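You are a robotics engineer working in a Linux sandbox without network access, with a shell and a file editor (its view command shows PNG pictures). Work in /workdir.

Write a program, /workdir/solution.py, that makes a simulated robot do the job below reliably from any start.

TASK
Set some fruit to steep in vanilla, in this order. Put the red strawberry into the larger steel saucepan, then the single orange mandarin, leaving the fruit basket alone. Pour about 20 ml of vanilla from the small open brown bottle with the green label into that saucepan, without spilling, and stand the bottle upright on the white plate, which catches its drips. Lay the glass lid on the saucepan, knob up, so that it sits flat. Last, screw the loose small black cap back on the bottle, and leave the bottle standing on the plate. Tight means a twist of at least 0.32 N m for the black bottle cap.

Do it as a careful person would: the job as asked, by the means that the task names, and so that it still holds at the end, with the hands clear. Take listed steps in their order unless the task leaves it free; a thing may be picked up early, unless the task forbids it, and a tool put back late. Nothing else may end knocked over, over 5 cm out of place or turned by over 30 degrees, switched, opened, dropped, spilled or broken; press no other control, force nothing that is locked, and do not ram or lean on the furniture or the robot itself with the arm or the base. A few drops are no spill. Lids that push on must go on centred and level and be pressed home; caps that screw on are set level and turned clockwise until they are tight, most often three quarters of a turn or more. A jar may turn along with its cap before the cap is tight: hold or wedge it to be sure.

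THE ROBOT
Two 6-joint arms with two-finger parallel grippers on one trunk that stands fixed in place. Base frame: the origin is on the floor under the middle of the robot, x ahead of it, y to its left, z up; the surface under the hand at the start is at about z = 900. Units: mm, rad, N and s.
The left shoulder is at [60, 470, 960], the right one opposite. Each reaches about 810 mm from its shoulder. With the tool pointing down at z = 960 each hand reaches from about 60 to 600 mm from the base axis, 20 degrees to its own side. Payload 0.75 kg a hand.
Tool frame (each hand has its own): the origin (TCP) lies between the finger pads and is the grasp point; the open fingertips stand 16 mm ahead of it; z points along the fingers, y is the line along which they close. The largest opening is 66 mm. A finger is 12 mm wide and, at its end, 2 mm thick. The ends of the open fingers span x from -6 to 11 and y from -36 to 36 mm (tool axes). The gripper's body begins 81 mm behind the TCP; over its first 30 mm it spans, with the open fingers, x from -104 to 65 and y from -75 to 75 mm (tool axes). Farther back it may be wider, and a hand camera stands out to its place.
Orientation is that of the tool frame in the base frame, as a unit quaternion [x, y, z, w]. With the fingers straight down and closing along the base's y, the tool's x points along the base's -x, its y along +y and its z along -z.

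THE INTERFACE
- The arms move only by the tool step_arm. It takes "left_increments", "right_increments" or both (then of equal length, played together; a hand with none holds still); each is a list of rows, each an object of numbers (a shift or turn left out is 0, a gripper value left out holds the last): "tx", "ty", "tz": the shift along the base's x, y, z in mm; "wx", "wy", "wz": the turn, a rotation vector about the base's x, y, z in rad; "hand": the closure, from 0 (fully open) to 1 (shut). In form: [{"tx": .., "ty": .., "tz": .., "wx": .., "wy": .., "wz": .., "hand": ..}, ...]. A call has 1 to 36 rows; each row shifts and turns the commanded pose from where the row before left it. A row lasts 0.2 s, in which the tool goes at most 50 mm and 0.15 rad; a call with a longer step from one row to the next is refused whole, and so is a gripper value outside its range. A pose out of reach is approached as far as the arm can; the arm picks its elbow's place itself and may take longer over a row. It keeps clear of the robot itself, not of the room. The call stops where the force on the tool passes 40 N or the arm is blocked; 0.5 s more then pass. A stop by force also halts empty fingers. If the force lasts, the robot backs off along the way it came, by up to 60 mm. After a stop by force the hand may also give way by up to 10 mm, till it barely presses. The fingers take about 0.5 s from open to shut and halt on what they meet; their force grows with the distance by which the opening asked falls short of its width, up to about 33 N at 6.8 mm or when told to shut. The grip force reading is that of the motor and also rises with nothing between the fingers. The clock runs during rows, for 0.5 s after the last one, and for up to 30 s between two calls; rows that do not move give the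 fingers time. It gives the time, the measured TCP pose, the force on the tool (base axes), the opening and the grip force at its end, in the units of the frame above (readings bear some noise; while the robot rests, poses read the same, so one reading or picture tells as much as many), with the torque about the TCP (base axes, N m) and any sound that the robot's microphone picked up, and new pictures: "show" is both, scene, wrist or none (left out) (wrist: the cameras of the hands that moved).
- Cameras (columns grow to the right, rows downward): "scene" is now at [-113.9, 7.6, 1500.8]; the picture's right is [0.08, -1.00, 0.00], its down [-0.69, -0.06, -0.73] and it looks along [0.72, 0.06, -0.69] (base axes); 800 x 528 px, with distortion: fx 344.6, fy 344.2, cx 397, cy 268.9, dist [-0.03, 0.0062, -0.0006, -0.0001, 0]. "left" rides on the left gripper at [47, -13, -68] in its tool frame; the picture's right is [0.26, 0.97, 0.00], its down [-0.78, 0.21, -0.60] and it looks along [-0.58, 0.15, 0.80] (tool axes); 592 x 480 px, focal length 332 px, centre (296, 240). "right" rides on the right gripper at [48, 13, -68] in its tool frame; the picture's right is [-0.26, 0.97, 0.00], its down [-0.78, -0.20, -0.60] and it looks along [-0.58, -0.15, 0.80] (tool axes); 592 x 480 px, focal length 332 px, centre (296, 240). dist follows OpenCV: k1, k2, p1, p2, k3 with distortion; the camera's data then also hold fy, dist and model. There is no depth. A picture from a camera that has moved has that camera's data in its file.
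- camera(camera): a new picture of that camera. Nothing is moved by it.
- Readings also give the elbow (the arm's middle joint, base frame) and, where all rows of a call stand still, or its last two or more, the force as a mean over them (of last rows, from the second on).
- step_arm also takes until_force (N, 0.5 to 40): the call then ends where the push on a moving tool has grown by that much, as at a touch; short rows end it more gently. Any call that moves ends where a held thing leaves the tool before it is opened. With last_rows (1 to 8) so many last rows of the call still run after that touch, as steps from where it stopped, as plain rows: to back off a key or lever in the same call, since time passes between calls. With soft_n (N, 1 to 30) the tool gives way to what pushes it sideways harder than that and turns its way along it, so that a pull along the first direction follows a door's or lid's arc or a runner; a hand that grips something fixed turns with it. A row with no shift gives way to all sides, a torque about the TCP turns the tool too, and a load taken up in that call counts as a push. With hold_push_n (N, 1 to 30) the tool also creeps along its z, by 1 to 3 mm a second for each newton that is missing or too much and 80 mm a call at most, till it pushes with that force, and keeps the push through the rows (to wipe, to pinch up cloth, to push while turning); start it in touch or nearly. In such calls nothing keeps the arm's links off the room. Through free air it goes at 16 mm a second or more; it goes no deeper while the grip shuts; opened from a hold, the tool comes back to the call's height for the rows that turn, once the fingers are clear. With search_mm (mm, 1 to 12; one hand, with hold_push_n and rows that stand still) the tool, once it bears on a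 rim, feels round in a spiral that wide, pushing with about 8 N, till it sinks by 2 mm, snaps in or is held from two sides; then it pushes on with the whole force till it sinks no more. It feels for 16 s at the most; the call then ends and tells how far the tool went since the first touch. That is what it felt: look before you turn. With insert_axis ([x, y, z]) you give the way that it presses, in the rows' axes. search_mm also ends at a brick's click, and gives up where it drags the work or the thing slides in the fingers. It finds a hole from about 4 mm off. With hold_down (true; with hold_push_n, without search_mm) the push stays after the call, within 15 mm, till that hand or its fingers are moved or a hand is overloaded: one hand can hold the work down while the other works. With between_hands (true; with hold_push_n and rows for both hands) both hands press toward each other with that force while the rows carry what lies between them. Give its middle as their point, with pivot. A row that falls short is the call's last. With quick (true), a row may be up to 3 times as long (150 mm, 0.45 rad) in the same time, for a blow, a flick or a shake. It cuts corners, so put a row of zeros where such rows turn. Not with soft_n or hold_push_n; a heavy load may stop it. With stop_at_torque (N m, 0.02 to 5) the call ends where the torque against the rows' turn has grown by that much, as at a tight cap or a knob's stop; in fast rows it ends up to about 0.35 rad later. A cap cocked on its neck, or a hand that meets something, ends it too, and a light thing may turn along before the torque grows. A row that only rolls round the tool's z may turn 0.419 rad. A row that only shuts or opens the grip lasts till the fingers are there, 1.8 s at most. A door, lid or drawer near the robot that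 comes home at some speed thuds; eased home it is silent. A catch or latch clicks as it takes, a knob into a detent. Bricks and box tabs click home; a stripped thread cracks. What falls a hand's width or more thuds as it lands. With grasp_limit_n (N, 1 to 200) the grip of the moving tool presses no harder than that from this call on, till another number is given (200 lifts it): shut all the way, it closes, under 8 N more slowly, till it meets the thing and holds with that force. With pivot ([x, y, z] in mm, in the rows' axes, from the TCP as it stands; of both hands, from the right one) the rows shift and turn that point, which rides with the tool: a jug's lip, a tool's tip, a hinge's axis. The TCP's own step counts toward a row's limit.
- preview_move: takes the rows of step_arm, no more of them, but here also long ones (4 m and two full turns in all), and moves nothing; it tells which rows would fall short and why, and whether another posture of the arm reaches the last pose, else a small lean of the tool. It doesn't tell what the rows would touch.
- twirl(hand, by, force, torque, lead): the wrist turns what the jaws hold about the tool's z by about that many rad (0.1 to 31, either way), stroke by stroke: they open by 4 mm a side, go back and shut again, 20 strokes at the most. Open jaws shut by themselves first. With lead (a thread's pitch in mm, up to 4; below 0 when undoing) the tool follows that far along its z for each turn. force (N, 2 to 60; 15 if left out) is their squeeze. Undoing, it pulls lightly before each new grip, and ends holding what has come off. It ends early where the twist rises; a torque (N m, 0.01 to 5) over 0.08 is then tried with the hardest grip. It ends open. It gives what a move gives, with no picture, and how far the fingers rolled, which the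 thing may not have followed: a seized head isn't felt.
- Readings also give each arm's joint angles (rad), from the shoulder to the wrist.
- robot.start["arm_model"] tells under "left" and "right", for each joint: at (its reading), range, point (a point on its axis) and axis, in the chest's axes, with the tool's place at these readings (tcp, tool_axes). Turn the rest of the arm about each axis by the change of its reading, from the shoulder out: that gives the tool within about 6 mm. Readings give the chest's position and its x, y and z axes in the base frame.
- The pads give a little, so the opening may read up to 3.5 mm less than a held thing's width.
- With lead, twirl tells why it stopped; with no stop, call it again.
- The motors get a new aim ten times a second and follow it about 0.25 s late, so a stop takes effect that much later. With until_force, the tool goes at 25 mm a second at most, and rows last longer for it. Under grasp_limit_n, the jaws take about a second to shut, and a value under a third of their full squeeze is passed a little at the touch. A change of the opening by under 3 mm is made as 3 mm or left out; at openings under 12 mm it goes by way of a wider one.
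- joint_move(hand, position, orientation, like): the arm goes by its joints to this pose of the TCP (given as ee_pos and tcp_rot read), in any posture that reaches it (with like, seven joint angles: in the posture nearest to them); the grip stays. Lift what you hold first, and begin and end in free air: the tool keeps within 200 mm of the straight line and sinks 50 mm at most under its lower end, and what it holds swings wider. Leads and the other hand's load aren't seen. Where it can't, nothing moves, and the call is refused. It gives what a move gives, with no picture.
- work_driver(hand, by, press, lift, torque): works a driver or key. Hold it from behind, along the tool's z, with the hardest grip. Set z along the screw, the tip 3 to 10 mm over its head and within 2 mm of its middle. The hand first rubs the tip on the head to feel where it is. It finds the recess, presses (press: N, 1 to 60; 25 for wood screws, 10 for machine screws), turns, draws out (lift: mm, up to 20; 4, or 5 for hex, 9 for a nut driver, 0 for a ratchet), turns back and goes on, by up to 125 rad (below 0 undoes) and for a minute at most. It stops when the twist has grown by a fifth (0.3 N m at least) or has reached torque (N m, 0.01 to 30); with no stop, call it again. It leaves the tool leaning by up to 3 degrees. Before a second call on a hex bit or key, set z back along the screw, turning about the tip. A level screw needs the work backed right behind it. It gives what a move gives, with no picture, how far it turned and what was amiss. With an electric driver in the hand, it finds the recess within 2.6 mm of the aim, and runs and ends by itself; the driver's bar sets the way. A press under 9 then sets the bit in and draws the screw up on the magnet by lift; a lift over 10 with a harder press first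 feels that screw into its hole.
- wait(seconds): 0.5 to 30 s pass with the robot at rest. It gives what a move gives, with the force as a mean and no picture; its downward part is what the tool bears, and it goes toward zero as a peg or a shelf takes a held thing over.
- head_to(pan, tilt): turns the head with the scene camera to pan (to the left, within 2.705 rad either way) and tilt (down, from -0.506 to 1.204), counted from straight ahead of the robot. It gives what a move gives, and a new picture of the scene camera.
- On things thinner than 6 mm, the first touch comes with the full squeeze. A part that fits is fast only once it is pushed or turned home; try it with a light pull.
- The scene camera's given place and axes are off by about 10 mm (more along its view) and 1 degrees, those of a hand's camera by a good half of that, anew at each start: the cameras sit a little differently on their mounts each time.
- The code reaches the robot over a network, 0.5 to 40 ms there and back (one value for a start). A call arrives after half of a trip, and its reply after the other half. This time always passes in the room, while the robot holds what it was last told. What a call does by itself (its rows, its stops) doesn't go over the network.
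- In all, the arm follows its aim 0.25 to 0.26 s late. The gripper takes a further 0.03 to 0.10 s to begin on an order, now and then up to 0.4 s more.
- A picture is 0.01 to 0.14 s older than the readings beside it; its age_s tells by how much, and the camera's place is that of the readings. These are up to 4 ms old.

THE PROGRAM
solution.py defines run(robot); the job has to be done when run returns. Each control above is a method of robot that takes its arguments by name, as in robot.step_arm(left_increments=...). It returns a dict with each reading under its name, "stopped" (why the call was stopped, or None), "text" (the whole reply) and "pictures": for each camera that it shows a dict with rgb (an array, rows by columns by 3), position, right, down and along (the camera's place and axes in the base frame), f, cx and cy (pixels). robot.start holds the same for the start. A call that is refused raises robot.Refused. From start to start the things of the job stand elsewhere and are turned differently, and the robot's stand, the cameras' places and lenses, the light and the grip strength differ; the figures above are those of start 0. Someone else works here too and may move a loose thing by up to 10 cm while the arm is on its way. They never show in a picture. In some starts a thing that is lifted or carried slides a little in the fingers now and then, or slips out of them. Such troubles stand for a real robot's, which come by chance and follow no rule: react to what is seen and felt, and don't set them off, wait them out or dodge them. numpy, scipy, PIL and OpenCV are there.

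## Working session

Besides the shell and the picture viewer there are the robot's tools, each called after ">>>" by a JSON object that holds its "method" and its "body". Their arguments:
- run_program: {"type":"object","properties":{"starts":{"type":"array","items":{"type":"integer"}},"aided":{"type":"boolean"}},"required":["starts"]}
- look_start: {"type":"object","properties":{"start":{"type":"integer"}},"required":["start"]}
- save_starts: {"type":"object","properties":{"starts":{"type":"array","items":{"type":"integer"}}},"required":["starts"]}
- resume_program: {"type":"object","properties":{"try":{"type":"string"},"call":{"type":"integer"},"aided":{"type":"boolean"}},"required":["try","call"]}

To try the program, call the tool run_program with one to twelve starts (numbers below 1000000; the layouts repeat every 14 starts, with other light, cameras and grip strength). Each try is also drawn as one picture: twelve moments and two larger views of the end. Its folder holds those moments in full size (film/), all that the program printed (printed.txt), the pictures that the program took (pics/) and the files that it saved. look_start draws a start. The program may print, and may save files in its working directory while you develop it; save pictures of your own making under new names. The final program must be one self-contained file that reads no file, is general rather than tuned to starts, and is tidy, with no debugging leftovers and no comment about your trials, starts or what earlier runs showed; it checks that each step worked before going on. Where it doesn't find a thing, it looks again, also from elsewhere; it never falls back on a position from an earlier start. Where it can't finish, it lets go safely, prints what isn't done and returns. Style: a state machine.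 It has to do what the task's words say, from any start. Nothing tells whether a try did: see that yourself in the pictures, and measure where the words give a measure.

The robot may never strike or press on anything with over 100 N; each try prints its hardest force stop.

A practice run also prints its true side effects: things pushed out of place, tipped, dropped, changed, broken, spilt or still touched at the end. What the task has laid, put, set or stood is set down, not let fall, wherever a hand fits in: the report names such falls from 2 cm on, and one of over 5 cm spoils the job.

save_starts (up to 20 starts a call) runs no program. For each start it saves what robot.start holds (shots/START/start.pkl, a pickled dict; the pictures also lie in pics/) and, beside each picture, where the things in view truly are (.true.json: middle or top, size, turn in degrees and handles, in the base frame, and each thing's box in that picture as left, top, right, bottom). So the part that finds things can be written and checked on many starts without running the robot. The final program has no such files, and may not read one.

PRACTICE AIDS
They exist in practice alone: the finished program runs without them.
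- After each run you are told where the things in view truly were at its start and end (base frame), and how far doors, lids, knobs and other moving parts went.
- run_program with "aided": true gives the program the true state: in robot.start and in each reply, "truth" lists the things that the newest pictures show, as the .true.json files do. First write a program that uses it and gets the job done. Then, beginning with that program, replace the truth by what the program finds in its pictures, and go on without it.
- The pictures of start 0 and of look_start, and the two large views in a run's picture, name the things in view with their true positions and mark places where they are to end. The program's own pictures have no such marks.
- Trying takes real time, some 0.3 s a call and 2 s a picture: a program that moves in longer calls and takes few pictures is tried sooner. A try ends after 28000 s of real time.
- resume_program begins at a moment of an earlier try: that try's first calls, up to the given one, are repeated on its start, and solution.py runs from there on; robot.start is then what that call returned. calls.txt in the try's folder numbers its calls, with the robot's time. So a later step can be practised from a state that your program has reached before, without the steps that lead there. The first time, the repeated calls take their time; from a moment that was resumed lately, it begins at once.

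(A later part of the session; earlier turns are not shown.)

```bash
cd /workdir/dev; cat parts/45_room.py parts/50_arms.py
```

```text
# ----------------------------------------------------------------------------------------------
# The shape of the hand, and the room that it has
# ----------------------------------------------------------------------------------------------

# Cross sections (z, x from, x to, y from, y to) in the tool frame; a finger's y counts from the
# half opening.
FINGER_SHAPE = ((15.5, -2, 9, 0, 3), (-14.5, -12, 15, 3, 15), (-38, -22, 19, 5, 24),
                (-50, -29, 28, 6, 29), (-62, -30, 24, 6, 29), (-76, -25, 20, 6, 29))
BODY_SHAPES = (((-77, -30, 25, -75, 75), (-103, -30, 25, -75, 75)),
               ((-108, -104, -100, -25, 25), (-125, -112, -55, -25, 25), (-140, -119, -40, -25, 25),
                (-160, -78, -35, -25, 25)),
               ((-103, -40, 20, -32, 32), (-200, -35, 35, -35, 35)))


def skin(sections, spacing):
    """Points on the sides and ends of a body given by rectangular cross sections."""
    sections = np.array(sections, float)
    levels = np.vstack([np.linspace(a, b, int((a[0] - b[0]) / spacing) + 1, endpoint=False)
                        for a, b in zip(sections, sections[1:])] + [sections[-1]])
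    points = []
    for z, x0, x1, y0, y1 in levels:
        x, y = np.meshgrid(np.linspace(x0, x1, int((x1 - x0) / spacing) + 2),
                           np.linspace(y0, y1, int((y1 - y0) / spacing) + 2))
        outside = (x == x0) | (x == x1) | (y == y0) | (y == y1) | (z == levels[0, 0])
        points.append(np.c_[x[outside], y[outside], np.full(outside.sum(), z)])
    return np.vstack(points)


COUNTER_FRONT = 275.0
FINGER_SKIN = skin(FINGER_SHAPE, 10)
BODY_SKIN = np.vstack([skin(shape, 15) for shape in BODY_SHAPES])
CAMERA_SKIN = skin(((-69, 44, 52, -13, 13), (-80, 40, 66, -13, 13), (-96, 48, 58, -13, 13)), 13)


def hand_skin(hand, opening):
    finger = FINGER_SKIN + [0, opening / 2, 0]
    return np.vstack([finger, finger * [1, -1, 1], BODY_SKIN, CAMERA_SKIN + [0, 15 * INWARD[hand], 0]])


def forearm_skin(hand, q):
    """Points on the underside of the forearm, in the base frame."""
    elbow, wrist, _ = arm_chain(hand, q)
    across = 32 * heading(q[0] + np.pi / 2)
    return (np.linspace(wrist, elbow, 16)[:, None] + [across - 15 * UP, -35 * UP, -across - 15 * UP]).reshape(-1, 3)


def load_skin(name):
    return np.vstack([radius * radials(FULL_CIRCLE[::5]) + z * UP
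                      for radius, top in KINDS[name].columns for z in (0, top)])


def strain(hand, pose):
    """How ill a pose suits the arm: stretched out, wrist straight or rolled far. None: out of reach."""
    q = inverse(hand, pose)
    if q is None or q[4] < 0.22:
        return None
    return (4 * max(0.75 - q[2], 0) + 3 * max(0.5 - q[4], 0) + 2 * max(q[4] - 1.9, 0)
            + max(abs(q[3]) - 1.9, 0) + 0.5 * max(abs(q[5]) - 2.2, 0))


class Room:
    """Where the things of the job stand."""

    def __init__(self):
        self.places = {}

    def in_pan(self, point):
        return "pan" in self.places and flat_distance(point, self.places["pan"]) < PAN_INSIDE

    def on_plate(self, point):
        return "plate" in self.places and flat_distance(point, self.places["plate"]) < PLATE_WELL + 10

    def floor(self, name, point):
        """The height at which the thing would stand at this point."""
        if name == "lid" and self.in_pan(point):
            return COUNTER + LID_SEAT
        if name in SMALL and self.on_plate(point):
            return COUNTER + PLATE_FLOOR
        return COUNTER + PAN_FLOOR * (name in FRUIT and self.in_pan(point))

    def above_ground(self, points):
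        """The least height of the points over the counter and the plate."""
        radius = flat_distance(points, self.places["plate"])
        plate = np.interp(radius, [PLATE_WELL, PLATE_RIM, PLATE_RIM + 3, PLATE_RIM + 8],
                          [PLATE_FLOOR, PLATE_HEIGHT, PLATE_HEIGHT, 0])
        return (points[:, 2] - COUNTER - plate).min()

    def clearance(self, points, without=()):
        """The least distance of the points from the things, each taken as upright columns."""
        columns = np.array([[*place[:2], radius, place[2] + top] for name, place in self.places.items()
                            if name not in without for radius, top in KINDS[name].columns] + [[0, 0, 0, 0]])
        points = points[points[:, 2] < max(columns[:, 3].max() + 40, points[:, 2].min() + 1)]
        aside = flat_distance(points[:, None], columns) - columns[:, 2]
        above = points[:, 2:] - columns[:, 3]
        return np.where((aside > 0) & (above > 0), np.hypot(aside, above), np.maximum(aside, above)).min()

    def free_spots(self, name):
        """Places to stand a thing on: first on the plate, then on the counter beside it."""
        plate, radius = self.places["plate"], KINDS[name].columns[0][0]
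        offsets = [0, (PLATE_WELL - radius - 2) / 2, PLATE_WELL - radius - 2,
                   PLATE_RIM + radius + 15, PLATE_RIM + radius + 60, PLATE_RIM + radius + 110]
        for offset in offsets:
            for angle in np.linspace(0, 2 * np.pi, 16 if offset else 1, endpoint=False):
                spot = plate + offset * heading(angle)
                spot = at_height(spot, self.floor(name, spot))
                if (COUNTER_FRONT + radius + 15 < spot[0] < self.places["pan"][0] - 40
                        and self.clearance(spot[None] + UP, [name]) > radius + 10):
                    yield spot
# ----------------------------------------------------------------------------------------------
# The arms
# ----------------------------------------------------------------------------------------------

SAG = np.array([0.0, 0.011, 0.012, 0.0, 0.0, 0.0])
OFFSET_SPREAD = np.array([0.01, 0.008, 0.008, 0.04, 0.02, 0.03])
PLAY = np.array([0.003, 0.004, 0.004, 0.02, 0.01, 0.015])
ROW_KEYS = ("tx", "ty", "tz", "wx", "wy", "wz")
MAX_ROWS = 36
JOINT_PACE = np.array([1500, 1500, 1200, 900, 900, 700])


def jacobian(hand, q):
    pose = forward(hand, q)
    return np.transpose([pose.step_to(forward(hand, q + 1e-5 * d)) / 1e-5 for d in np.eye(6)])


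def dead_band(hand, q):
    """How far each joint's command must lead before the joint overcomes its friction."""
    reach = flat_distance(arm_chain(hand, q)[1], SHOULDER[hand])
    return np.array([0.002, 0.0075 + 0.000026 * reach, 0.0055, 0.002, 0.0025, 0.002])


def eased(count):
    """Shares of a move after each row, gentle at both ends."""
    t = np.arange(1, count + 1) / count
    return t - 0.7 * np.sin(2 * np.pi * t) / (2 * np.pi)


class Rig:
    """The robot, its latest readings and the map that its cameras go by."""

    def __init__(self, robot):
        self.robot, self.readings, self.map = robot, dict(robot.start), None
        self.arms = {hand: Arm(self, hand) for hand in HANDS}

    def call(self, control, **arguments):
        try:
            reply = getattr(self.robot, control)(**arguments)
        except self.robot.Refused as refusal:
            raise Trouble(f"{control} was refused: {refusal}") from refusal
        self.readings.update(reply)
        return reply


class Arm:
    """One arm. Its poses are true ones: the readings corrected by what its camera has seen."""

    def __init__(self, rig, hand):
        self.rig, self.hand = rig, hand
        self.mount = NOMINAL_MOUNT[hand]
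        self.offset = np.zeros(6)    # true joint angles less their readings
        self.rest = np.zeros(3)      # the position error that those offsets leave
        self.load = None             # the name of the thing held
        self.held = Pose()           # its pose in the tool frame
        self.wound = np.zeros(6)     # where each joint stands in its friction's dead band

    @property
    def joints(self):
        return read_joints(self.rig.readings, self.hand) + self.offset

    @property
    def pose(self):
        return forward(self.hand, self.joints).shifted(self.rest)

    @property
    def opening(self):
        return self.rig.readings[self.hand + "_gripper_width"]

    def skin(self):
        """Points on the hand and on what it holds, in the tool frame."""
        points = hand_skin(self.hand, self.opening)
        return np.vstack([points, self.held.place(load_skin(self.load))]) if self.load else points

    def solve(self, pose):
        q = inverse(self.hand, pose.shifted(-self.rest), slack=1.0)
        if q is None:
            raise Trouble(f"the {self.hand} arm cannot reach {np.round(pose.p)}")
        return q

    def picture(self):
        reply = self.rig.call("camera", camera=self.hand)
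        picture = Picture(reply["pictures"][self.hand], self.hand, self.opening)
        picture.pose = self.pose @ self.mount
        picture.mask_fingers(self.mount)
        return picture

    def look(self):
        """A picture whose pose, and the arm's with it, is corrected on the counter's speckles."""
        picture = self.picture()
        self.rig.map.locate(picture)
        if picture.located:
            self.believe(picture.pose @ self.mount.inverse())
        return picture

    def believe(self, pose):
        weight = 1 / np.array([0.7, 0.7, 0.7, 0.001, 0.001, 0.001])
        for _ in range(2):
            J = jacobian(self.hand, self.joints) * weight[:, None]
            error = forward(self.hand, self.joints).step_to(pose) * weight
            self.offset = self.offset + np.linalg.solve(J.T @ J + np.diag(OFFSET_SPREAD**-2), J.T @ error)
        self.rest = pose.p - forward(self.hand, self.joints).p

    def wobble(self, point):
        """The basis of the errors that the arm's play leaves in the pose of a point on it."""
        turns = about(jacobian(self.hand, self.joints) * PLAY, self.pose.p, point)
        return np.c_[turns, np.eye(6)[:, :3]]

    def parts(self):
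        """Clouds of points whose hulls cover the fingers, the hand, the forearm and the upper arm."""
        elbow, wrist, _ = arm_chain(self.hand, self.joints)
        points, count = self.pose.place(hand_skin(self.hand, self.opening)), len(FINGER_SKIN)
        ball = 45 * np.vstack([np.eye(3), -np.eye(3)])
        return [points[:count], points[count:2 * count], points[2 * count:],
                np.vstack([wrist + ball, elbow + ball]), np.vstack([SHOULDER[self.hand] + ball, elbow + ball])]

    def rows_along(self, path):
        """Rows that lead the joints through the path, ahead by their friction."""
        previous, way = self.joints, np.zeros(6)
        aims = [previous + self.wound - SAG]
        for q in path:
            turning = (np.abs(q - previous) > 0.0004) & (np.sign(q - previous) != way)
            way = np.where(turning, np.sign(q - previous), way)
            jump = 0.85 * turning * (way * dead_band(self.hand, q) - self.wound)
            self.wound = self.wound + jump
            if len(aims) == 1 and abs(jump[1]) > 0.008:
                aims.append(previous + self.wound - SAG)
            aims.append(q + self.wound - SAG)
            previous = q
        poses = [forward(self.hand, aim - self.offset) for aim in aims]
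        rows = []
        for step in (a.step_to(b) for a, b in zip(poses, poses[1:])):
            parts = int(max(np.linalg.norm(step[:3]) / 49, np.linalg.norm(step[3:]) / 0.147)) + 1
            rows += [dict(zip(ROW_KEYS, map(float, step / parts)))] * parts
        return rows, way

    def play(self, path, still=1, **options):
        """Moves through the path of joint angles; returns why the move was stopped, or None."""
        first = self.joints
        rows, way = self.rows_along(path)
        rows += [{}] * still
        for begin in range(0, len(rows), MAX_ROWS):
            reply = self.rig.call("step_arm", **{self.hand + "_increments": rows[begin:begin + MAX_ROWS]},
                                  **options)
            if reply["stopped"]:
                self.wound = np.minimum(SAG, dead_band(self.hand, self.joints))
                return reply["stopped"]
        band = dead_band(self.hand, self.joints)
        farthest_back = (np.vstack([first, path]) * way).min(0)
        freed = self.joints * way - farthest_back > 0.002
        self.wound = np.where(freed, way * band, np.clip(self.wound + path[-1] - self.joints, -band, band))
        return None

    def move(self, path, **options):
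        """Plays a path. Friction alone can stop an outstretched arm: it then goes on more slowly."""
        path = np.array(path)
        for _ in range(4):
            stopped = self.play(path, **options)
            if not stopped:
                return
            if span(self.hand, self.pose) < 550:
                break
            ahead = min(np.abs(path - self.joints).sum(1).argmin() + 1, len(path) - 1)
            corners = np.vstack([self.joints, path[ahead:]])
            path = np.linspace(corners[:-1], corners[1:], 3)[1:].transpose(1, 0, 2).reshape(-1, 6)
        raise Trouble(f"the {self.hand} arm was stopped: {stopped}")

    def rows_for(self, goal, speed):
        step = self.pose.step_to(goal)
        return int(max(np.linalg.norm(step[:3]) / (0.2 * speed), np.linalg.norm(step[3:]) * 700 / speed)) + 1

    def arc_to(self, goal, speed, rise=0.0):
        """The joints' shortest way to the pose, with the shoulder raised by rise in its middle."""
        start, end = self.joints, self.solve(goal)
        count = max(self.rows_for(goal, speed), int((np.abs(end - start) * JOINT_PACE).max() / speed))
        shares = eased(count + int(rise * 2000 / speed))[:, None]
        bump = np.sqrt(np.abs(np.sin(np.pi * shares))) * rise * np.array([0, -1, 0, 0, 0, 0])
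        return np.clip(start + shares * (end - start) + bump, JOINT_LOW - 0.15, JOINT_HIGH + 0.03)

    def swing(self, goal, speed=200):
        self.move(self.arc_to(goal, speed))

    def line_to(self, goal, speed):
        start = self.pose
        step = start.step_to(goal)
        return [self.solve(start.nudged(share * step)) for share in eased(self.rows_for(goal, speed))]

    def through(self, poses, speed):
        """The joint angles along straight lines through the poses, at an even pace."""
        corners = np.array([self.joints] + [self.solve(pose) for pose in poses])
        places = np.array([self.pose.p] + [pose.p for pose in poses])
        lengths = np.r_[0, np.cumsum(np.linalg.norm(np.diff(places, axis=0), axis=1) + 1e-3)]
        at = lengths[-1] * eased(int(lengths[-1] / (0.2 * speed)) + 1)
        return np.transpose([np.interp(at, lengths, angles) for angles in corners.T])

    def line(self, goal, speed=100):
        self.move(self.line_to(goal, speed))

    def settle(self, goal, within=1.0, along=np.zeros(3), point=np.zeros(3), tries=5):
        """Creeps up to a near pose, leaving the smallest corrections to the wrist.

        What counts is the place of a point of the tool frame, and that hardly in the direction along.
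        """
        weight = np.diag(1 / np.array([1, 1, 1, 0.012, 0.012, 0.012]))
        weight[:3, :3] -= 0.85 * np.outer(along, along)
        weight = weight @ about(np.eye(6), goal.p, goal.place(point))
        for _ in range(tries):
            error = weight @ self.pose.step_to(goal)
            if np.linalg.norm(error[:3]) < within and np.linalg.norm(error[3:]) < 1.5 * within:
                break
            J = weight @ jacobian(self.hand, self.joints)
            reluctance = np.array([100, 150, 60, 15, 15, 15.0])
            step = np.linalg.solve(J.T @ J + np.diag(reluctance**2), J.T @ error)
            step[np.abs(step) < 0.0008] = 0
            self.move([self.joints + step])
        note("settled", self, goal, _)

    def grip(self, opening, force=200, rows=3):
        """Opens or shuts the fingers; returns the opening at which they come to rest."""
        closure = float(np.clip(1 - opening / MAX_OPENING, 0, 1))
        self.rig.call("step_arm", **{self.hand + "_increments": [{"hand": closure}] + [{}] * rows},
                      grasp_limit_n=force)
        return self.opening
```

```bash
cd /workdir/dev; cat parts/55_plans.py parts/57_gauge.py
```

```text
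# ----------------------------------------------------------------------------------------------
# Plans: how to stand at a thing, how to reach into the pan, how to pour, where to look from
# ----------------------------------------------------------------------------------------------

class Grip:
    """How a thing is held: pinched at this height over its underside, this far ahead of the TCP.

    The fingers then stand at this width, and the thing may turn in them by about swivel.
    """

    def __init__(self, height, depth, width, force, precision, swivel, tilts):
        self.height, self.depth, self.width, self.force = height, depth, width, force
        self.precision, self.swivel, self.tilts = precision, swivel, np.radians(tilts)

    def hold(self, tilt):
        """The thing's pose in the tool frame."""
        axes = tool_axes(0, tilt)
        return Pose(self.height * UP - axes @ [3, 0, self.depth], axes).inverse()


GRIPS = {"strawberry": Grip(19, 6, 35, 5, 1.8, 0.0, (0, 12, 24, 36, 48)),
         "mandarin": Grip(24, 6, 60, 5, 1.4, 0.0, (0, 12, 24, 36, 48)),
         "bottle": Grip(56, 1, 47, 200, 1.8, 0.05, (70,)),
         "lid": Grip(KNOB_HEIGHT, 5, 39, 200, 1.4, 0.02, (0, 15, 30, 40, 48, 55, 60, 65, 70)),
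         "cap": Grip(8.5, 10, 26, 12, 1.1, 0.02, (0, 4, 8))}
STANDOFF, LIFT = 55.0, 22.0


def leaned_out(hand, pose, most=0.3):
    """The pose, with the hand leaning outward as far as the arm needs to reach it."""
    axis = np.cross(heading(bearing(hand, pose.p)), UP)
    for lean in np.arange(0, most + 0.01, 0.03):
        leaned = pose.turned(lean * axis, pose.p)
        if span(hand, leaned) < FULL_SPAN:
            break
    return leaned


class Stance:
    """A tool pose at a thing, with the pose drawn back from it and the one lifted over it."""

    def __init__(self, hand, place, yaw, held):
        self.hand, self.place, self.yaw, self.held, self.cost = hand, place, yaw, held, 0.0
        self.down = Pose(place, rot_z(yaw)) @ held.inverse()

    @property
    def back(self):
        return leaned_out(self.hand, self.down.shifted(-STANDOFF * self.down.R[:, 2]))

    @property
    def up(self):
        return leaned_out(self.hand, self.down.shifted(LIFT * UP))

    def at(self, place, held=None):
        return Stance(self.hand, place, self.yaw, held or self.held)


def forearm_roll(hand, pose):
    return inverse(hand, pose, slack=1.0)[3]


def plan_stance(room, hand, name, place, held, like=0.0):
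    """The best heading from which to take or put a thing held in this way, or None.

    The forearm's roll stays near like, so that the thing keeps level on its way.
    """
    hand_points, options, best = hand_skin(hand, MAX_OPENING), [], None
    for turn in np.linspace(-3, 3, 41):
        stance = Stance(hand, place, bearing(hand, place) + turn, held)
        cost = strain(hand, stance.down)
        if cost is not None:
            stance.cost = cost + 0.1 * abs(turn) + 0.4 * abs(forearm_roll(hand, stance.down) - like)
            options.append(stance)
    for stance in sorted(options, key=lambda option: option.cost):
        if best is not None and stance.cost > best.cost:
            break
        back, points = stance.back, stance.down.place(hand_points)
        strains = strain(hand, back), strain(hand, stance.up)
        swept = np.vstack([points, back.place(hand_points), forearm_skin(hand, inverse(hand, stance.down))])
        space = min(room.above_ground(points[hand_points[:, 2] < -60]) + 3, room.clearance(swept, [name]))
        if None not in strains and space > 6 and room.above_ground(points) > 1:
            stance.cost += 0.3 * max(strains) + 0.08 * max(20 - space, 0)
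            best = stance if best is None or stance.cost < best.cost else best
    return best


def plan_grasp(room, hand, name, like=0.0):
    """The best stance from which to take a thing where it stands, or None."""
    best = None
    for tilt in GRIPS[name].tilts:
        if best is not None and best.cost < 1.5 * tilt:
            break
        stance = plan_stance(room, hand, name, room.places[name], GRIPS[name].hold(tilt), like)
        if stance is not None:
            stance.cost += 1.5 * tilt
            best = stance if best is None or stance.cost < best.cost else best
    return best


class Descent:
    """The tool poses that take a fruit down into the pan, and how far it still has to fall."""

    def __init__(self, poses, fall):
        self.poses, self.fall = poses, fall


def plan_descent(room, hand, name, centre, margin=5.0):
    """The lowest place in the pan to which the hand gets a fruit whose centre it holds like this."""
    pan, radius = room.places["pan"], KINDS[name].columns[0][0]
    yaw, rim = bearing(hand, pan), pan[2] + PAN_HEIGHT
    hand_points = hand_skin(hand, min(GRIPS[name].width + 12, MAX_OPENING))
    hand_points = hand_points[hand_points[:, 2] > -130]
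    spots = np.mgrid[-54:55:6, -42:43:14, 0:1].reshape(3, -1).T @ rot_z(yaw).T + at_height(pan, 0)
    spots = spots[flat_distance(spots, pan) < PAN_INSIDE - radius - margin]
    crowding = 0.25 * np.maximum(30 - flat_distance(spots, pan), 0)
    for other in FRUIT:
        if other != name and room.in_pan(room.places[other]):
            gap = flat_distance(spots, room.places[other]) - radius - KINDS[other].columns[0][0]
            crowding = 2 * np.maximum(-gap, 0)
    resting = pan[2] + PAN_FLOOR + GRIPS[name].height
    tilts, lowest, options = np.radians(np.arange(0, 68, 3.0)), [], []
    for tilt in tilts:
        offsets = (hand_points - centre) @ tool_axes(yaw, tilt).T
        gap = PAN_INSIDE - flat_distance(spots[:, None] + offsets, pan)
        needed = rim + np.sqrt(np.clip(margin**2 - np.maximum(gap, 0) ** 2, 0, None)) - offsets[:, 2]
        lowest.append(np.maximum(np.where(gap < margin, needed, 0).max(1), resting + 3))
        options += [(cost + tilt, len(lowest) - 1, index) for index, cost in enumerate(lowest[-1] + crowding)]

    def tool(level, index, z):
        axes = tool_axes(yaw, tilts[level])
        pose = Pose(at_height(spots[index], z) - axes @ centre, axes)
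        fits = span(hand, pose) < FULL_SPAN and z >= lowest[level][index]
        return pose if fits and strain(hand, pose) is not None else None

    for _, level, index in sorted(options):
        z, poses = lowest[level][index], []
        for height in np.linspace(z, max(rim + radius + 22, z + 10), 6):
            steeper = range(level, len(tilts) if poses else level + 1)
            poses.append(next(filter(None, (tool(k, index, height) for k in steeper)), None))
            if poses[-1] is None:
                break
        else:
            return Descent(poses[::-1], z - resting)
    return None


def bottle_tilt(tool, held):
    return angle_between(tool.R @ held.R[:, 2], UP)


def rolled(pose, angle):
    return Pose(pose.p, pose.R @ rot_z(angle))


class Pouring:
    """The tool pose over the pan with the bottle still upright, and the way that the wrist rolls."""

    def __init__(self, upright, way, last, cost):
        self.upright, self.way, self.last, self.cost = upright, way, last, cost

    def poses(self, first=0.0):
        return [rolled(self.upright, self.way * self.last * share) for share in np.linspace(first, 1, 6)]


def plan_pouring(room, hand, held, side):
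    """Where the hand stands, turned to this side, so that a roll of the wrist alone pours."""
    pan, best = room.places["pan"], None
    points = np.vstack([hand_skin(hand, GRIPS["bottle"].width), held.place(load_skin("bottle"))])
    mouth, yaw = held.place([0, 0, BOTTLE_HEIGHT]), bearing(hand, pan)
    fruit = [place for name, place in room.places.items() if name != "pan" and room.in_pan(place)]
    rolls = np.linspace(0, 2.0, 11)
    for tilt in np.radians([62, 70, 78]):
        for way in (-1, 1):
            tips = [bottle_tilt(Pose(R=tool_axes(0, tilt, way * roll)), held) for roll in rolls]
            pouring, last = np.interp(np.radians([86, 101]), tips, rolls)
            offsets = np.vstack([points @ tool_axes(0, tilt, way * roll).T for roll in np.linspace(0, last, 6)])
            for turn in side * np.array([0.28, 0.38, 0.5, 0.7, 0.9]):
                axes = tool_axes(yaw + turn, tilt, way * pouring)
                ahead = unit(at_height(axes @ held.R[:, 2], 0))
                for short, aside in ((0, 0), (20, 0), (20, 20), (20, -20), (0, 25), (0, -25), (38, 0)):
                    lip = pan - short * heading(yaw) + aside * heading(yaw + np.pi / 2)
                    landing = lip + 15 * ahead
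                    tcp = at_height(lip - axes @ mouth, 0)
                    cost = (0.02 * max(flat_distance(lip, pan), flat_distance(landing, pan))
                            + sum(0.01 * max(45 - flat_distance(landing, place), 0) for place in fruit))
                    if best is not None and cost > best.cost:
                        continue
                    swept = tcp + offsets @ rot_z(yaw + turn).T
                    over = flat_distance(swept, pan) < PAN_RIM + 15
                    tcp[2] = pan[2] + PAN_HEIGHT + 14 - swept[over, 2].min()
                    upright = Pose(tcp, tool_axes(yaw + turn, tilt))
                    strains = strain(hand, upright), strain(hand, rolled(upright, way * last))
                    if None in strains or abs(inverse(hand, upright)[5] + way * last) > 2.9:
                        continue
                    cost += max(strains) + 0.01 * (tcp[2] + (axes @ mouth)[2] - pan[2] - PAN_HEIGHT)
                    if best is None or cost < best.cost:
                        best = Pouring(upright, way, last, cost)
    return best


def vantage(hand, target, side=0.0):
    """A pose from which the hand's camera sees a place and a good way round it."""
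    yaw, distance = bearing(hand, target) + side, flat_distance(target, SHOULDER[hand])
    return leaned_out(hand, polar_pose(hand, yaw, np.clip(distance - 90, 220, 600), 1085, 0), 0.9)


def overhead(hand, target, short=45.0, side=0.0):
    """A pose with the hand rolled over, from which its camera looks steeply down on a place."""
    radius = min(flat_distance(target, SHOULDER[hand]) - short, 690)
    pose = polar_pose(hand, bearing(hand, target) + side, radius, 1165, 0.8, 2.9 * INWARD[hand])
    return leaned_out(hand, pose, 0.6)


def unblocked(eye, points, blockers):
    return cKDTree(unit(blockers - eye)).query(unit(points - eye), distance_upper_bound=0.1)[0] > 0.07


def over_pan_wall(pan, eye, points):
    """Which points of the pan's floor its wall does not hide."""
    at_rim = points + (eye - points) * (PAN_HEIGHT - PAN_FLOOR) / (eye[2] - pan[2] - PAN_FLOOR)
    return (flat_distance(points, pan) < PAN_INSIDE - 8) & (flat_distance(at_rim, pan) < PAN_INSIDE - 3)


def plan_watch(hand, pan, points, swept, blockers):
    """The pose from which the idle hand sees most of the points, clear of what the other one sweeps."""
    swept, own, best = cKDTree(swept), hand_skin(hand, MAX_OPENING), (0.0, None)
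    for short in (70, 100, 130, 170, 220):
        for side in (0, -0.1, 0.1, -0.2, 0.2):
            pose = overhead(hand, pan, short, side)
            if strain(hand, pose) is None or swept.query(pose.place(own), distance_upper_bound=60)[0].min() < 55:
                continue
            camera = pose @ NOMINAL_MOUNT[hand]
            seen = camera.local(points)
            shown = (np.all(np.abs(seen[:, :2]) < seen[:, 2:] * [0.85, 0.68], 1)
                     & ((points[:, 2] > pan[2] + PAN_HEIGHT) | over_pan_wall(pan, camera.p, points))
                     & unblocked(camera.p, points, np.vstack([blockers, pose.place(own[:2 * len(FINGER_SKIN)])])))
            merit = shown.mean() * np.cos(angle_between(camera.p - pan, UP))
            best = max(best, (merit, pose), key=lambda option: option[0])
    if best[1] is None:
        raise Trouble("there is no place from which to watch the pan")
    return best[1]


def with_thing(room, name, place):
    """The room as it would be with the thing at this place (None: gone)."""
    other = Room()
    other.places = {key: value for key, value in {**room.places, name: place}.items() if value is not None}
    return other


def plan_standing(room, hand, held, like):
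    """The stance that stands the bottle on the plate where it leaves room to take the cap."""
    plate, options = room.places["plate"], []
    spots = [spot for spot in room.free_spots("bottle") if room.on_plate(spot)]
    for spot in sorted(spots, key=lambda spot: flat_distance(spot, plate) / 4
                       - min(flat_distance(spot, room.places["cap"]), 100))[:6]:
        stance = plan_stance(room, hand, "bottle", spot, held, like)
        if stance is not None:
            grasps = [plan_grasp(with_thing(room, "bottle", spot), capper, "cap") for capper in HANDS]
            stance.cost += min([grasp.cost for grasp in grasps if grasp] + [4])
            options.append(stance)
    return min(options, key=lambda option: option.cost, default=None)


def capping_place(room, capper):
    """The bottle's pose on the plate, as near its middle and as upright as the capping arm allows."""
    plate = room.places["plate"] + PLATE_FLOOR * UP
    yaw = bearing(capper, plate)
    for offset, lean in [(offset, 0) for offset in (0, 13, 26, 38)] + [(38, lean) for lean in np.arange(0.03, 0.3, 0.03)]:
        spot = plate - offset * heading(yaw)
        bottle = Pose(spot).turned(lean * np.cross(UP, -heading(yaw)), spot - BOTTLE_RADIUS * heading(yaw))
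        if span(capper, bottle @ Pose([0, 0, BOTTLE_HEIGHT + 22], tool_axes(yaw, 0))) < FULL_SPAN - 5:
            return bottle, lean
    return None, np.inf
# ----------------------------------------------------------------------------------------------
# Measuring the vanilla by how much of the pan's floor it covers
# ----------------------------------------------------------------------------------------------

WANTED_ML = 20.0
ML_TO_COVER_FLOOR = 32.0      # vanilla spreads to a film of even depth
ML_PER_DEGREE = 5.0           # what the bottle gives for each degree of tilt once it runs
RUN_OFF_SECONDS = 2.5         # how long the flow takes to follow the tilt


class Gauge:
    def __init__(self, dry, pan, blockers):
        """Takes a picture of the dry pan; later ones must be from the same pose."""
        self.view = pan[2] + PAN_FLOOR, pan[:2] - 80, (161, 161), 1.0
        rows, columns = np.indices((161, 161))
        points = np.stack([columns - 80.0, rows - 80.0, 0 * rows + PAN_FLOOR], -1) + pan
        self.shown = pan_floor_shown(pan, dry.pose.p, points, blockers) & dry.shows(dry.project(points))
        self.pose = dry.pose
        self.dry, fruit = self.flatten(dry)
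        self.shown &= ~fruit

    def flatten(self, picture):
        picture.pose = self.pose
        r, g, b = cv2.split(cv2.GaussianBlur(picture.from_above(picture.rgb, *self.view).astype(np.float32),
                                             (0, 0), 0.8))
        fruit = ((r > 2.2 * b + 12) & (r > 60)).astype(np.uint8)
        fruit = cv2.morphologyEx(fruit, cv2.MORPH_CLOSE, np.ones((9, 9)))
        return g + b + 10, cv2.dilate(cv2.morphologyEx(fruit, cv2.MORPH_OPEN, np.ones((7, 7))), np.ones((9, 9))) > 0

    def covered(self, picture):
        """The share of the floor in view that has turned dark or shiny."""
        light, fruit = self.flatten(picture)
        change = (light / self.dry)[self.shown & ~fruit]
        return np.mean((change < 0.68) | (change > 1.35))
```

```bash
cd /workdir/dev; cat parts/60_job.py
```

```text
# ----------------------------------------------------------------------------------------------
# Skills: looking, travelling, taking and putting
# ----------------------------------------------------------------------------------------------

SAFE_HEIGHT = COUNTER + 100.0      # hands and loads travel above this, over the kitchen's clutter


class Worker:
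    def __init__(self, robot):
        self.rig, self.room = Rig(robot), Room()
        self.arms = self.rig.arms
        self.head_error = np.zeros(6)
        self.stowed = set()     # what lies in the pan or on another thing

    # ---- looking

    def sight(self, name, pictures, within=140):
        """Looks for a thing near its last place, and notes where it is."""
        room, known = self.room, self.room.places.get(name)
        if name in FRUIT and known is not None:
            # In the pan a fruit may be half hidden, and is known by its colour alone.
            for guess in KINDS[name].guesses(pictures, COUNTER + PAN_FLOOR):
                if room.in_pan(guess):
                    room.places[name] = guess
                    return guess
        floor = COUNTER + PLATE_FLOOR * (name == "cap") if known is None else room.floor(name, known)
        place = find(name, pictures, floor, known, within)
        if place is not None and abs(room.floor(name, place) - floor) > 1:
            place = find(name, pictures, room.floor(name, place), place, 25)
        note("sight", name, pictures, place)
        if place is not None:
            room.places[name] = place
        return place

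    def view(self, arm):
        """A picture of the hand's camera, less what its load and the other arm hide."""
        picture = arm.look().hiding(*self.arms[OTHER[arm.hand]].parts()[:4])
        return picture.hiding((arm.pose @ arm.held).place(load_skin(arm.load))) if arm.load in SMALL else picture

    def head_picture(self):
        picture = Picture(self.rig.call("camera", camera="scene")["pictures"]["scene"])
        picture.pose = picture.pose.nudged(self.head_error)
        loads = [(arm.pose @ arm.held).place(load_skin(arm.load)) for arm in self.arms.values() if arm.load]
        return picture.hiding(*loads, *(part for arm in self.arms.values() for part in arm.parts()))

    def align_head(self):
        """Finds the scene camera's error from the things whose places are known."""
        picture, points, pixels = self.head_picture(), np.zeros((0, 3)), np.zeros((0, 2))
        for name, place in self.room.places.items():
            seen = find(name, [picture], place[2], place, 60)
            if seen is not None:
                points = np.vstack([points, place + KINDS[name].middle * UP])
                pixels = np.vstack([pixels, picture.project(seen + KINDS[name].middle * UP)])

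        def misfit(step):
            gaps = picture.project(points, picture.pose.nudged(step)) - pixels
            return np.r_[gaps.ravel() / 0.5, step / [12, 12, 12, 0.02, 0.02, 0.02]]
        step = least_squares(misfit, np.zeros(6), loss="soft_l1", x_scale="jac").x
        self.head_error = self.head_error + step
        note("head", len(points), step * [1, 1, 1, 57, 57, 57], misfit(step)[:-6] / 2)
        note("keep", "head", picture)

    def glance(self):
        """Notes where somebody has moved things to, as far as the scene camera shows it."""
        picture, room = self.head_picture(), self.room
        for name, place in room.places.items():
            if name == "cap" or name in self.stowed or name in [arm.load for arm in self.arms.values()]:
                continue
            kind = KINDS[name]
            _, support, visible = fit_outline([picture], kind.outline, Pose(place), sliding(2.5), kind.slack)
            if visible > 0.7 and support < 0.6:
                seen = find(name, [picture], place[2], place, least=support + 0.15)
                if seen is not None and flat_distance(seen, place) > 12:
                    room.places[name] = at_height(seen, room.floor(name, seen))
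                note("glance", name, place, seen, support)
        note("keep", "glance", picture)

    def sweep(self, hands, look, z=1130):
        """Pictures of the whole counter: a near row, and a far one with the hand rolled over."""
        pictures = []
        for hand in hands:
            arm, side = self.alone(hand), INWARD[hand]
            for pose in ([polar_pose(hand, side * yaw, 330, z, -0.1) for yaw in (0.25, 0.6, 0.95)]
                         + [polar_pose(hand, side * yaw, 600, z, 0.8, side * 2.95) for yaw in (0.9, 0.6, 0.3)]):
                self.travel(arm, leaned_out(hand, pose))
                pictures.append(look(arm))
        return pictures

    def seek(self, name, hand=None):
        """Finds a thing anew: from near its last place, from beside that, then all over the counter."""
        known = self.room.places[name]
        free = [hand for hand in HANDS if not self.arms[hand].load]
        hand = hand or min(free or HANDS, key=lambda hand: flat_distance(known, SHOULDER[hand]))
        arm = self.alone(hand)
        views = [overhead(hand, known), overhead(hand, known, 100, 0.1)]
        if name == "pan" or not self.room.in_pan(known):
            views.insert(0, vantage(hand, known))
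        for pose in views[:1] if arm.load else views:
            self.travel(arm, pose)
            if self.sight(name, [self.view(arm)]) is not None:
                return self.room.places[name]
        if self.sight(name, self.sweep(free, self.view), within=2000) is None:
            raise Trouble(f"the {name} is nowhere to be seen")
        return self.room.places[name]

    def align(self, arm, name):
        """Corrects the hand's pose and a near thing's place against each other."""
        picture, place, kind = self.view(arm), self.room.places[name], KINDS[name]
        basis = sliding(4)
        if name not in FRUIT:
            basis = np.c_[basis, 0.3 * arm.wobble(place)] if picture.located else np.c_[basis / 2, arm.wobble(place)]
        pose, support, visible = fit_outline([picture], kind.outline, Pose(place), basis, kind.slack)
        note("align", arm, name, picture, place, pose, support, visible)
        if support < 0.5 or visible < 0.15:
            raise Trouble(f"the {name} is not where it was")
        if picture.located:
            place = self.room.places[name] = at_height(pose.p, place[2])
        arm.believe(Pose(place) @ pose.inverse() @ arm.pose)
        return place

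    def holder(self, name):
        for arm in self.arms.values():
            if arm.load == name:
                return arm
        raise Trouble(f"no hand holds the {name}")

    def feel_hold(self, arm):
        if abs(arm.opening - GRIPS[arm.load].width) > 8:
            raise Trouble(f"the {arm.load} has left the fingers")

    def check_hold(self, arm):
        """Makes sure that the thing is still in the fingers, and sees how it sits there."""
        self.feel_hold(arm)
        picture, kind, grip = arm.look(), KINDS[arm.load], GRIPS[arm.load]
        picture.pose = arm.mount
        basis = np.r_[3 * UP @ arm.pose.R, 0, 0, 0][:, None]
        if arm.load not in FRUIT:
            basis = np.c_[basis, about(np.diag([1.5, 0.6, 1.5, 0.01, grip.swivel, 0.01]),
                                       arm.held.place(grip.height * UP), arm.held.p)]
        held, support, visible = fit_outline([picture], kind.outline, arm.held, basis, kind.slack)
        note("hold", arm, picture, held, support, visible)
        if support > (0.75 if arm.load == "cap" else 0.55) and visible > 0.2:
            arm.held = held

    # ---- moving

    def rest_pose(self, hand):
        return polar_pose(hand, 0.15 * INWARD[hand], 300, 1160, 0)

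    def alone(self, hand):
        """The arm, once the other one has gone out of its way (if that holds nothing)."""
        other = self.arms[OTHER[hand]]
        if not other.load and np.linalg.norm(other.pose.p - self.rest_pose(other.hand).p) > 40:
            self.travel(other, self.rest_pose(other.hand))
        return self.arms[hand]

    def travel(self, arm, goal, speed=None):
        """Swings the arm to the pose in the lowest arc that clears everything."""
        speed = speed or (130 if arm.load else 220)
        if not self.room.places:
            return arm.swing(goal, speed)
        points, other = arm.skin(), self.arms[OTHER[arm.hand]]
        other_hand = cKDTree(other.pose.place(other.skin()))

        def margins(q):
            placed = np.vstack([forward(arm.hand, q).shifted(arm.rest).place(points), forearm_skin(arm.hand, q)])
            space = min(self.room.clearance(placed, [arm.load]), other_hand.query(placed, distance_upper_bound=40)[0].min())
            return np.array([placed[:, 2].min(), space])

        ends = [(arm.pose.p, margins(arm.joints)), (goal.p, margins(arm.solve(goal)))]
        for rise in (0, 0.07, 0.14, 0.24, 0.36, 0.5):
            for q in arm.arc_to(goal, 110, rise):
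                pose = forward(arm.hand, q).shifted(arm.rest)
                needed = np.min([[SAFE_HEIGHT, 25]] + [margin + flat_distance(pose.p, end) * np.array([0.8, 0.15]) - [15, 3]
                                                       for end, margin in ends], 0)
                if np.any(margins(q) < needed):
                    break
                if arm.load in ("bottle", "lid") and bottle_tilt(pose, arm.held) > 0.7:
                    break
            else:
                return arm.move(arm.arc_to(goal, speed, rise))
        raise Trouble(f"the {arm.hand} arm finds no free way")

    # ---- handling

    def take(self, name, stance, lift=True):
        """Takes a thing that has just been seen, following it if it stands a little elsewhere."""
        arm, grip = self.alone(stance.hand), GRIPS[name]
        if arm.opening < MAX_OPENING - 1.5:
            arm.grip(MAX_OPENING)
        self.travel(arm, stance.back)
        stance = stance.at(self.align(arm, name))
        axis = stance.down.R[:, 2]
        before = leaned_out(arm.hand, stance.down.shifted(-28 * axis))
        arm.line(before, 60)
        arm.settle(before, within=2, along=axis)
        arm.line(leaned_out(arm.hand, stance.down.shifted(-4 * axis)), 45)
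        stance = stance.at(self.align(arm, name))
        arm.settle(stance.down, within=grip.precision)
        width = arm.grip(0, grip.force, 7 if grip.force < 8 else 3)
        note("took", arm, name, stance)
        if abs(width - grip.width) > 6:
            raise Trouble(f"the fingers missed the {name}")
        seen = arm.pose.inverse() @ Pose(stance.place, rot_z(stance.yaw))
        arm.load, arm.held = name, Pose(seen.p - [0, seen.place(grip.height * UP)[1], 0], seen.R)
        if lift:
            arm.line(stance.up, 50)
        self.check_hold(arm)
        return stance

    def lower(self, arm, stance):
        """Sets the load down at the stance's place and keeps hold of it."""
        self.travel(arm, stance.up)
        self.check_hold(arm)
        stance = stance.at(stance.place, arm.held)
        near = leaned_out(arm.hand, stance.down.shifted(8 * UP))
        arm.line(near, 40)
        arm.settle(near, within=1.8, along=UP)
        arm.line(stance.down.shifted(-2 * UP), 20)
        self.room.places[arm.load] = at_height((arm.pose @ arm.held).p, stance.place[2])
        note("lowered", arm, stance)

    def let_go(self, arm):
        """Opens the fingers and draws them back."""
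        arm.load = None
        arm.grip(MAX_OPENING)
        arm.line(leaned_out(arm.hand, arm.pose.shifted(-STANDOFF * arm.pose.R[:, 2]), 0.5), 70)

    def put(self, arm, stance):
        name = arm.load
        self.lower(arm, stance)
        self.let_go(arm)
        self.align(arm, name)

    def hand_over(self, name, taker, like=0.0):
        """Has the other arm stand a thing where the taker reaches it."""
        giver, room = OTHER[taker], self.room
        grasp = plan_grasp(room, giver, name)
        options = []
        for spot in room.free_spots(name) if grasp else ():
            there = with_thing(room, name, spot)
            if flat_distance(spot, SHOULDER[taker]) > flat_distance(grasp.place, SHOULDER[taker]) - 20:
                continue
            if name == "bottle" and room.on_plate(spot):
                continue
            stance = plan_stance(room, giver, name, spot, grasp.held, forearm_roll(giver, grasp.down))
            if stance is None and name != "bottle":
                stance = plan_grasp(there, giver, name)
                if stance is not None:
                    again = plan_stance(room, giver, name, grasp.place, stance.held)
                    grasp, stance = (again, stance) if again else (grasp, None)
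            onward = stance and plan_grasp(there, taker, name, like)
            if onward:
                options.append((stance.cost + onward.cost + 0.1 * len(options), grasp, stance))
            if len(options) > 5:
                break
        if not options:
            raise Trouble(f"the {name} is out of reach")
        _, grasp, stance = min(options, key=lambda option: option[0])
        self.take(name, grasp)
        self.put(self.arms[giver], stance)
```

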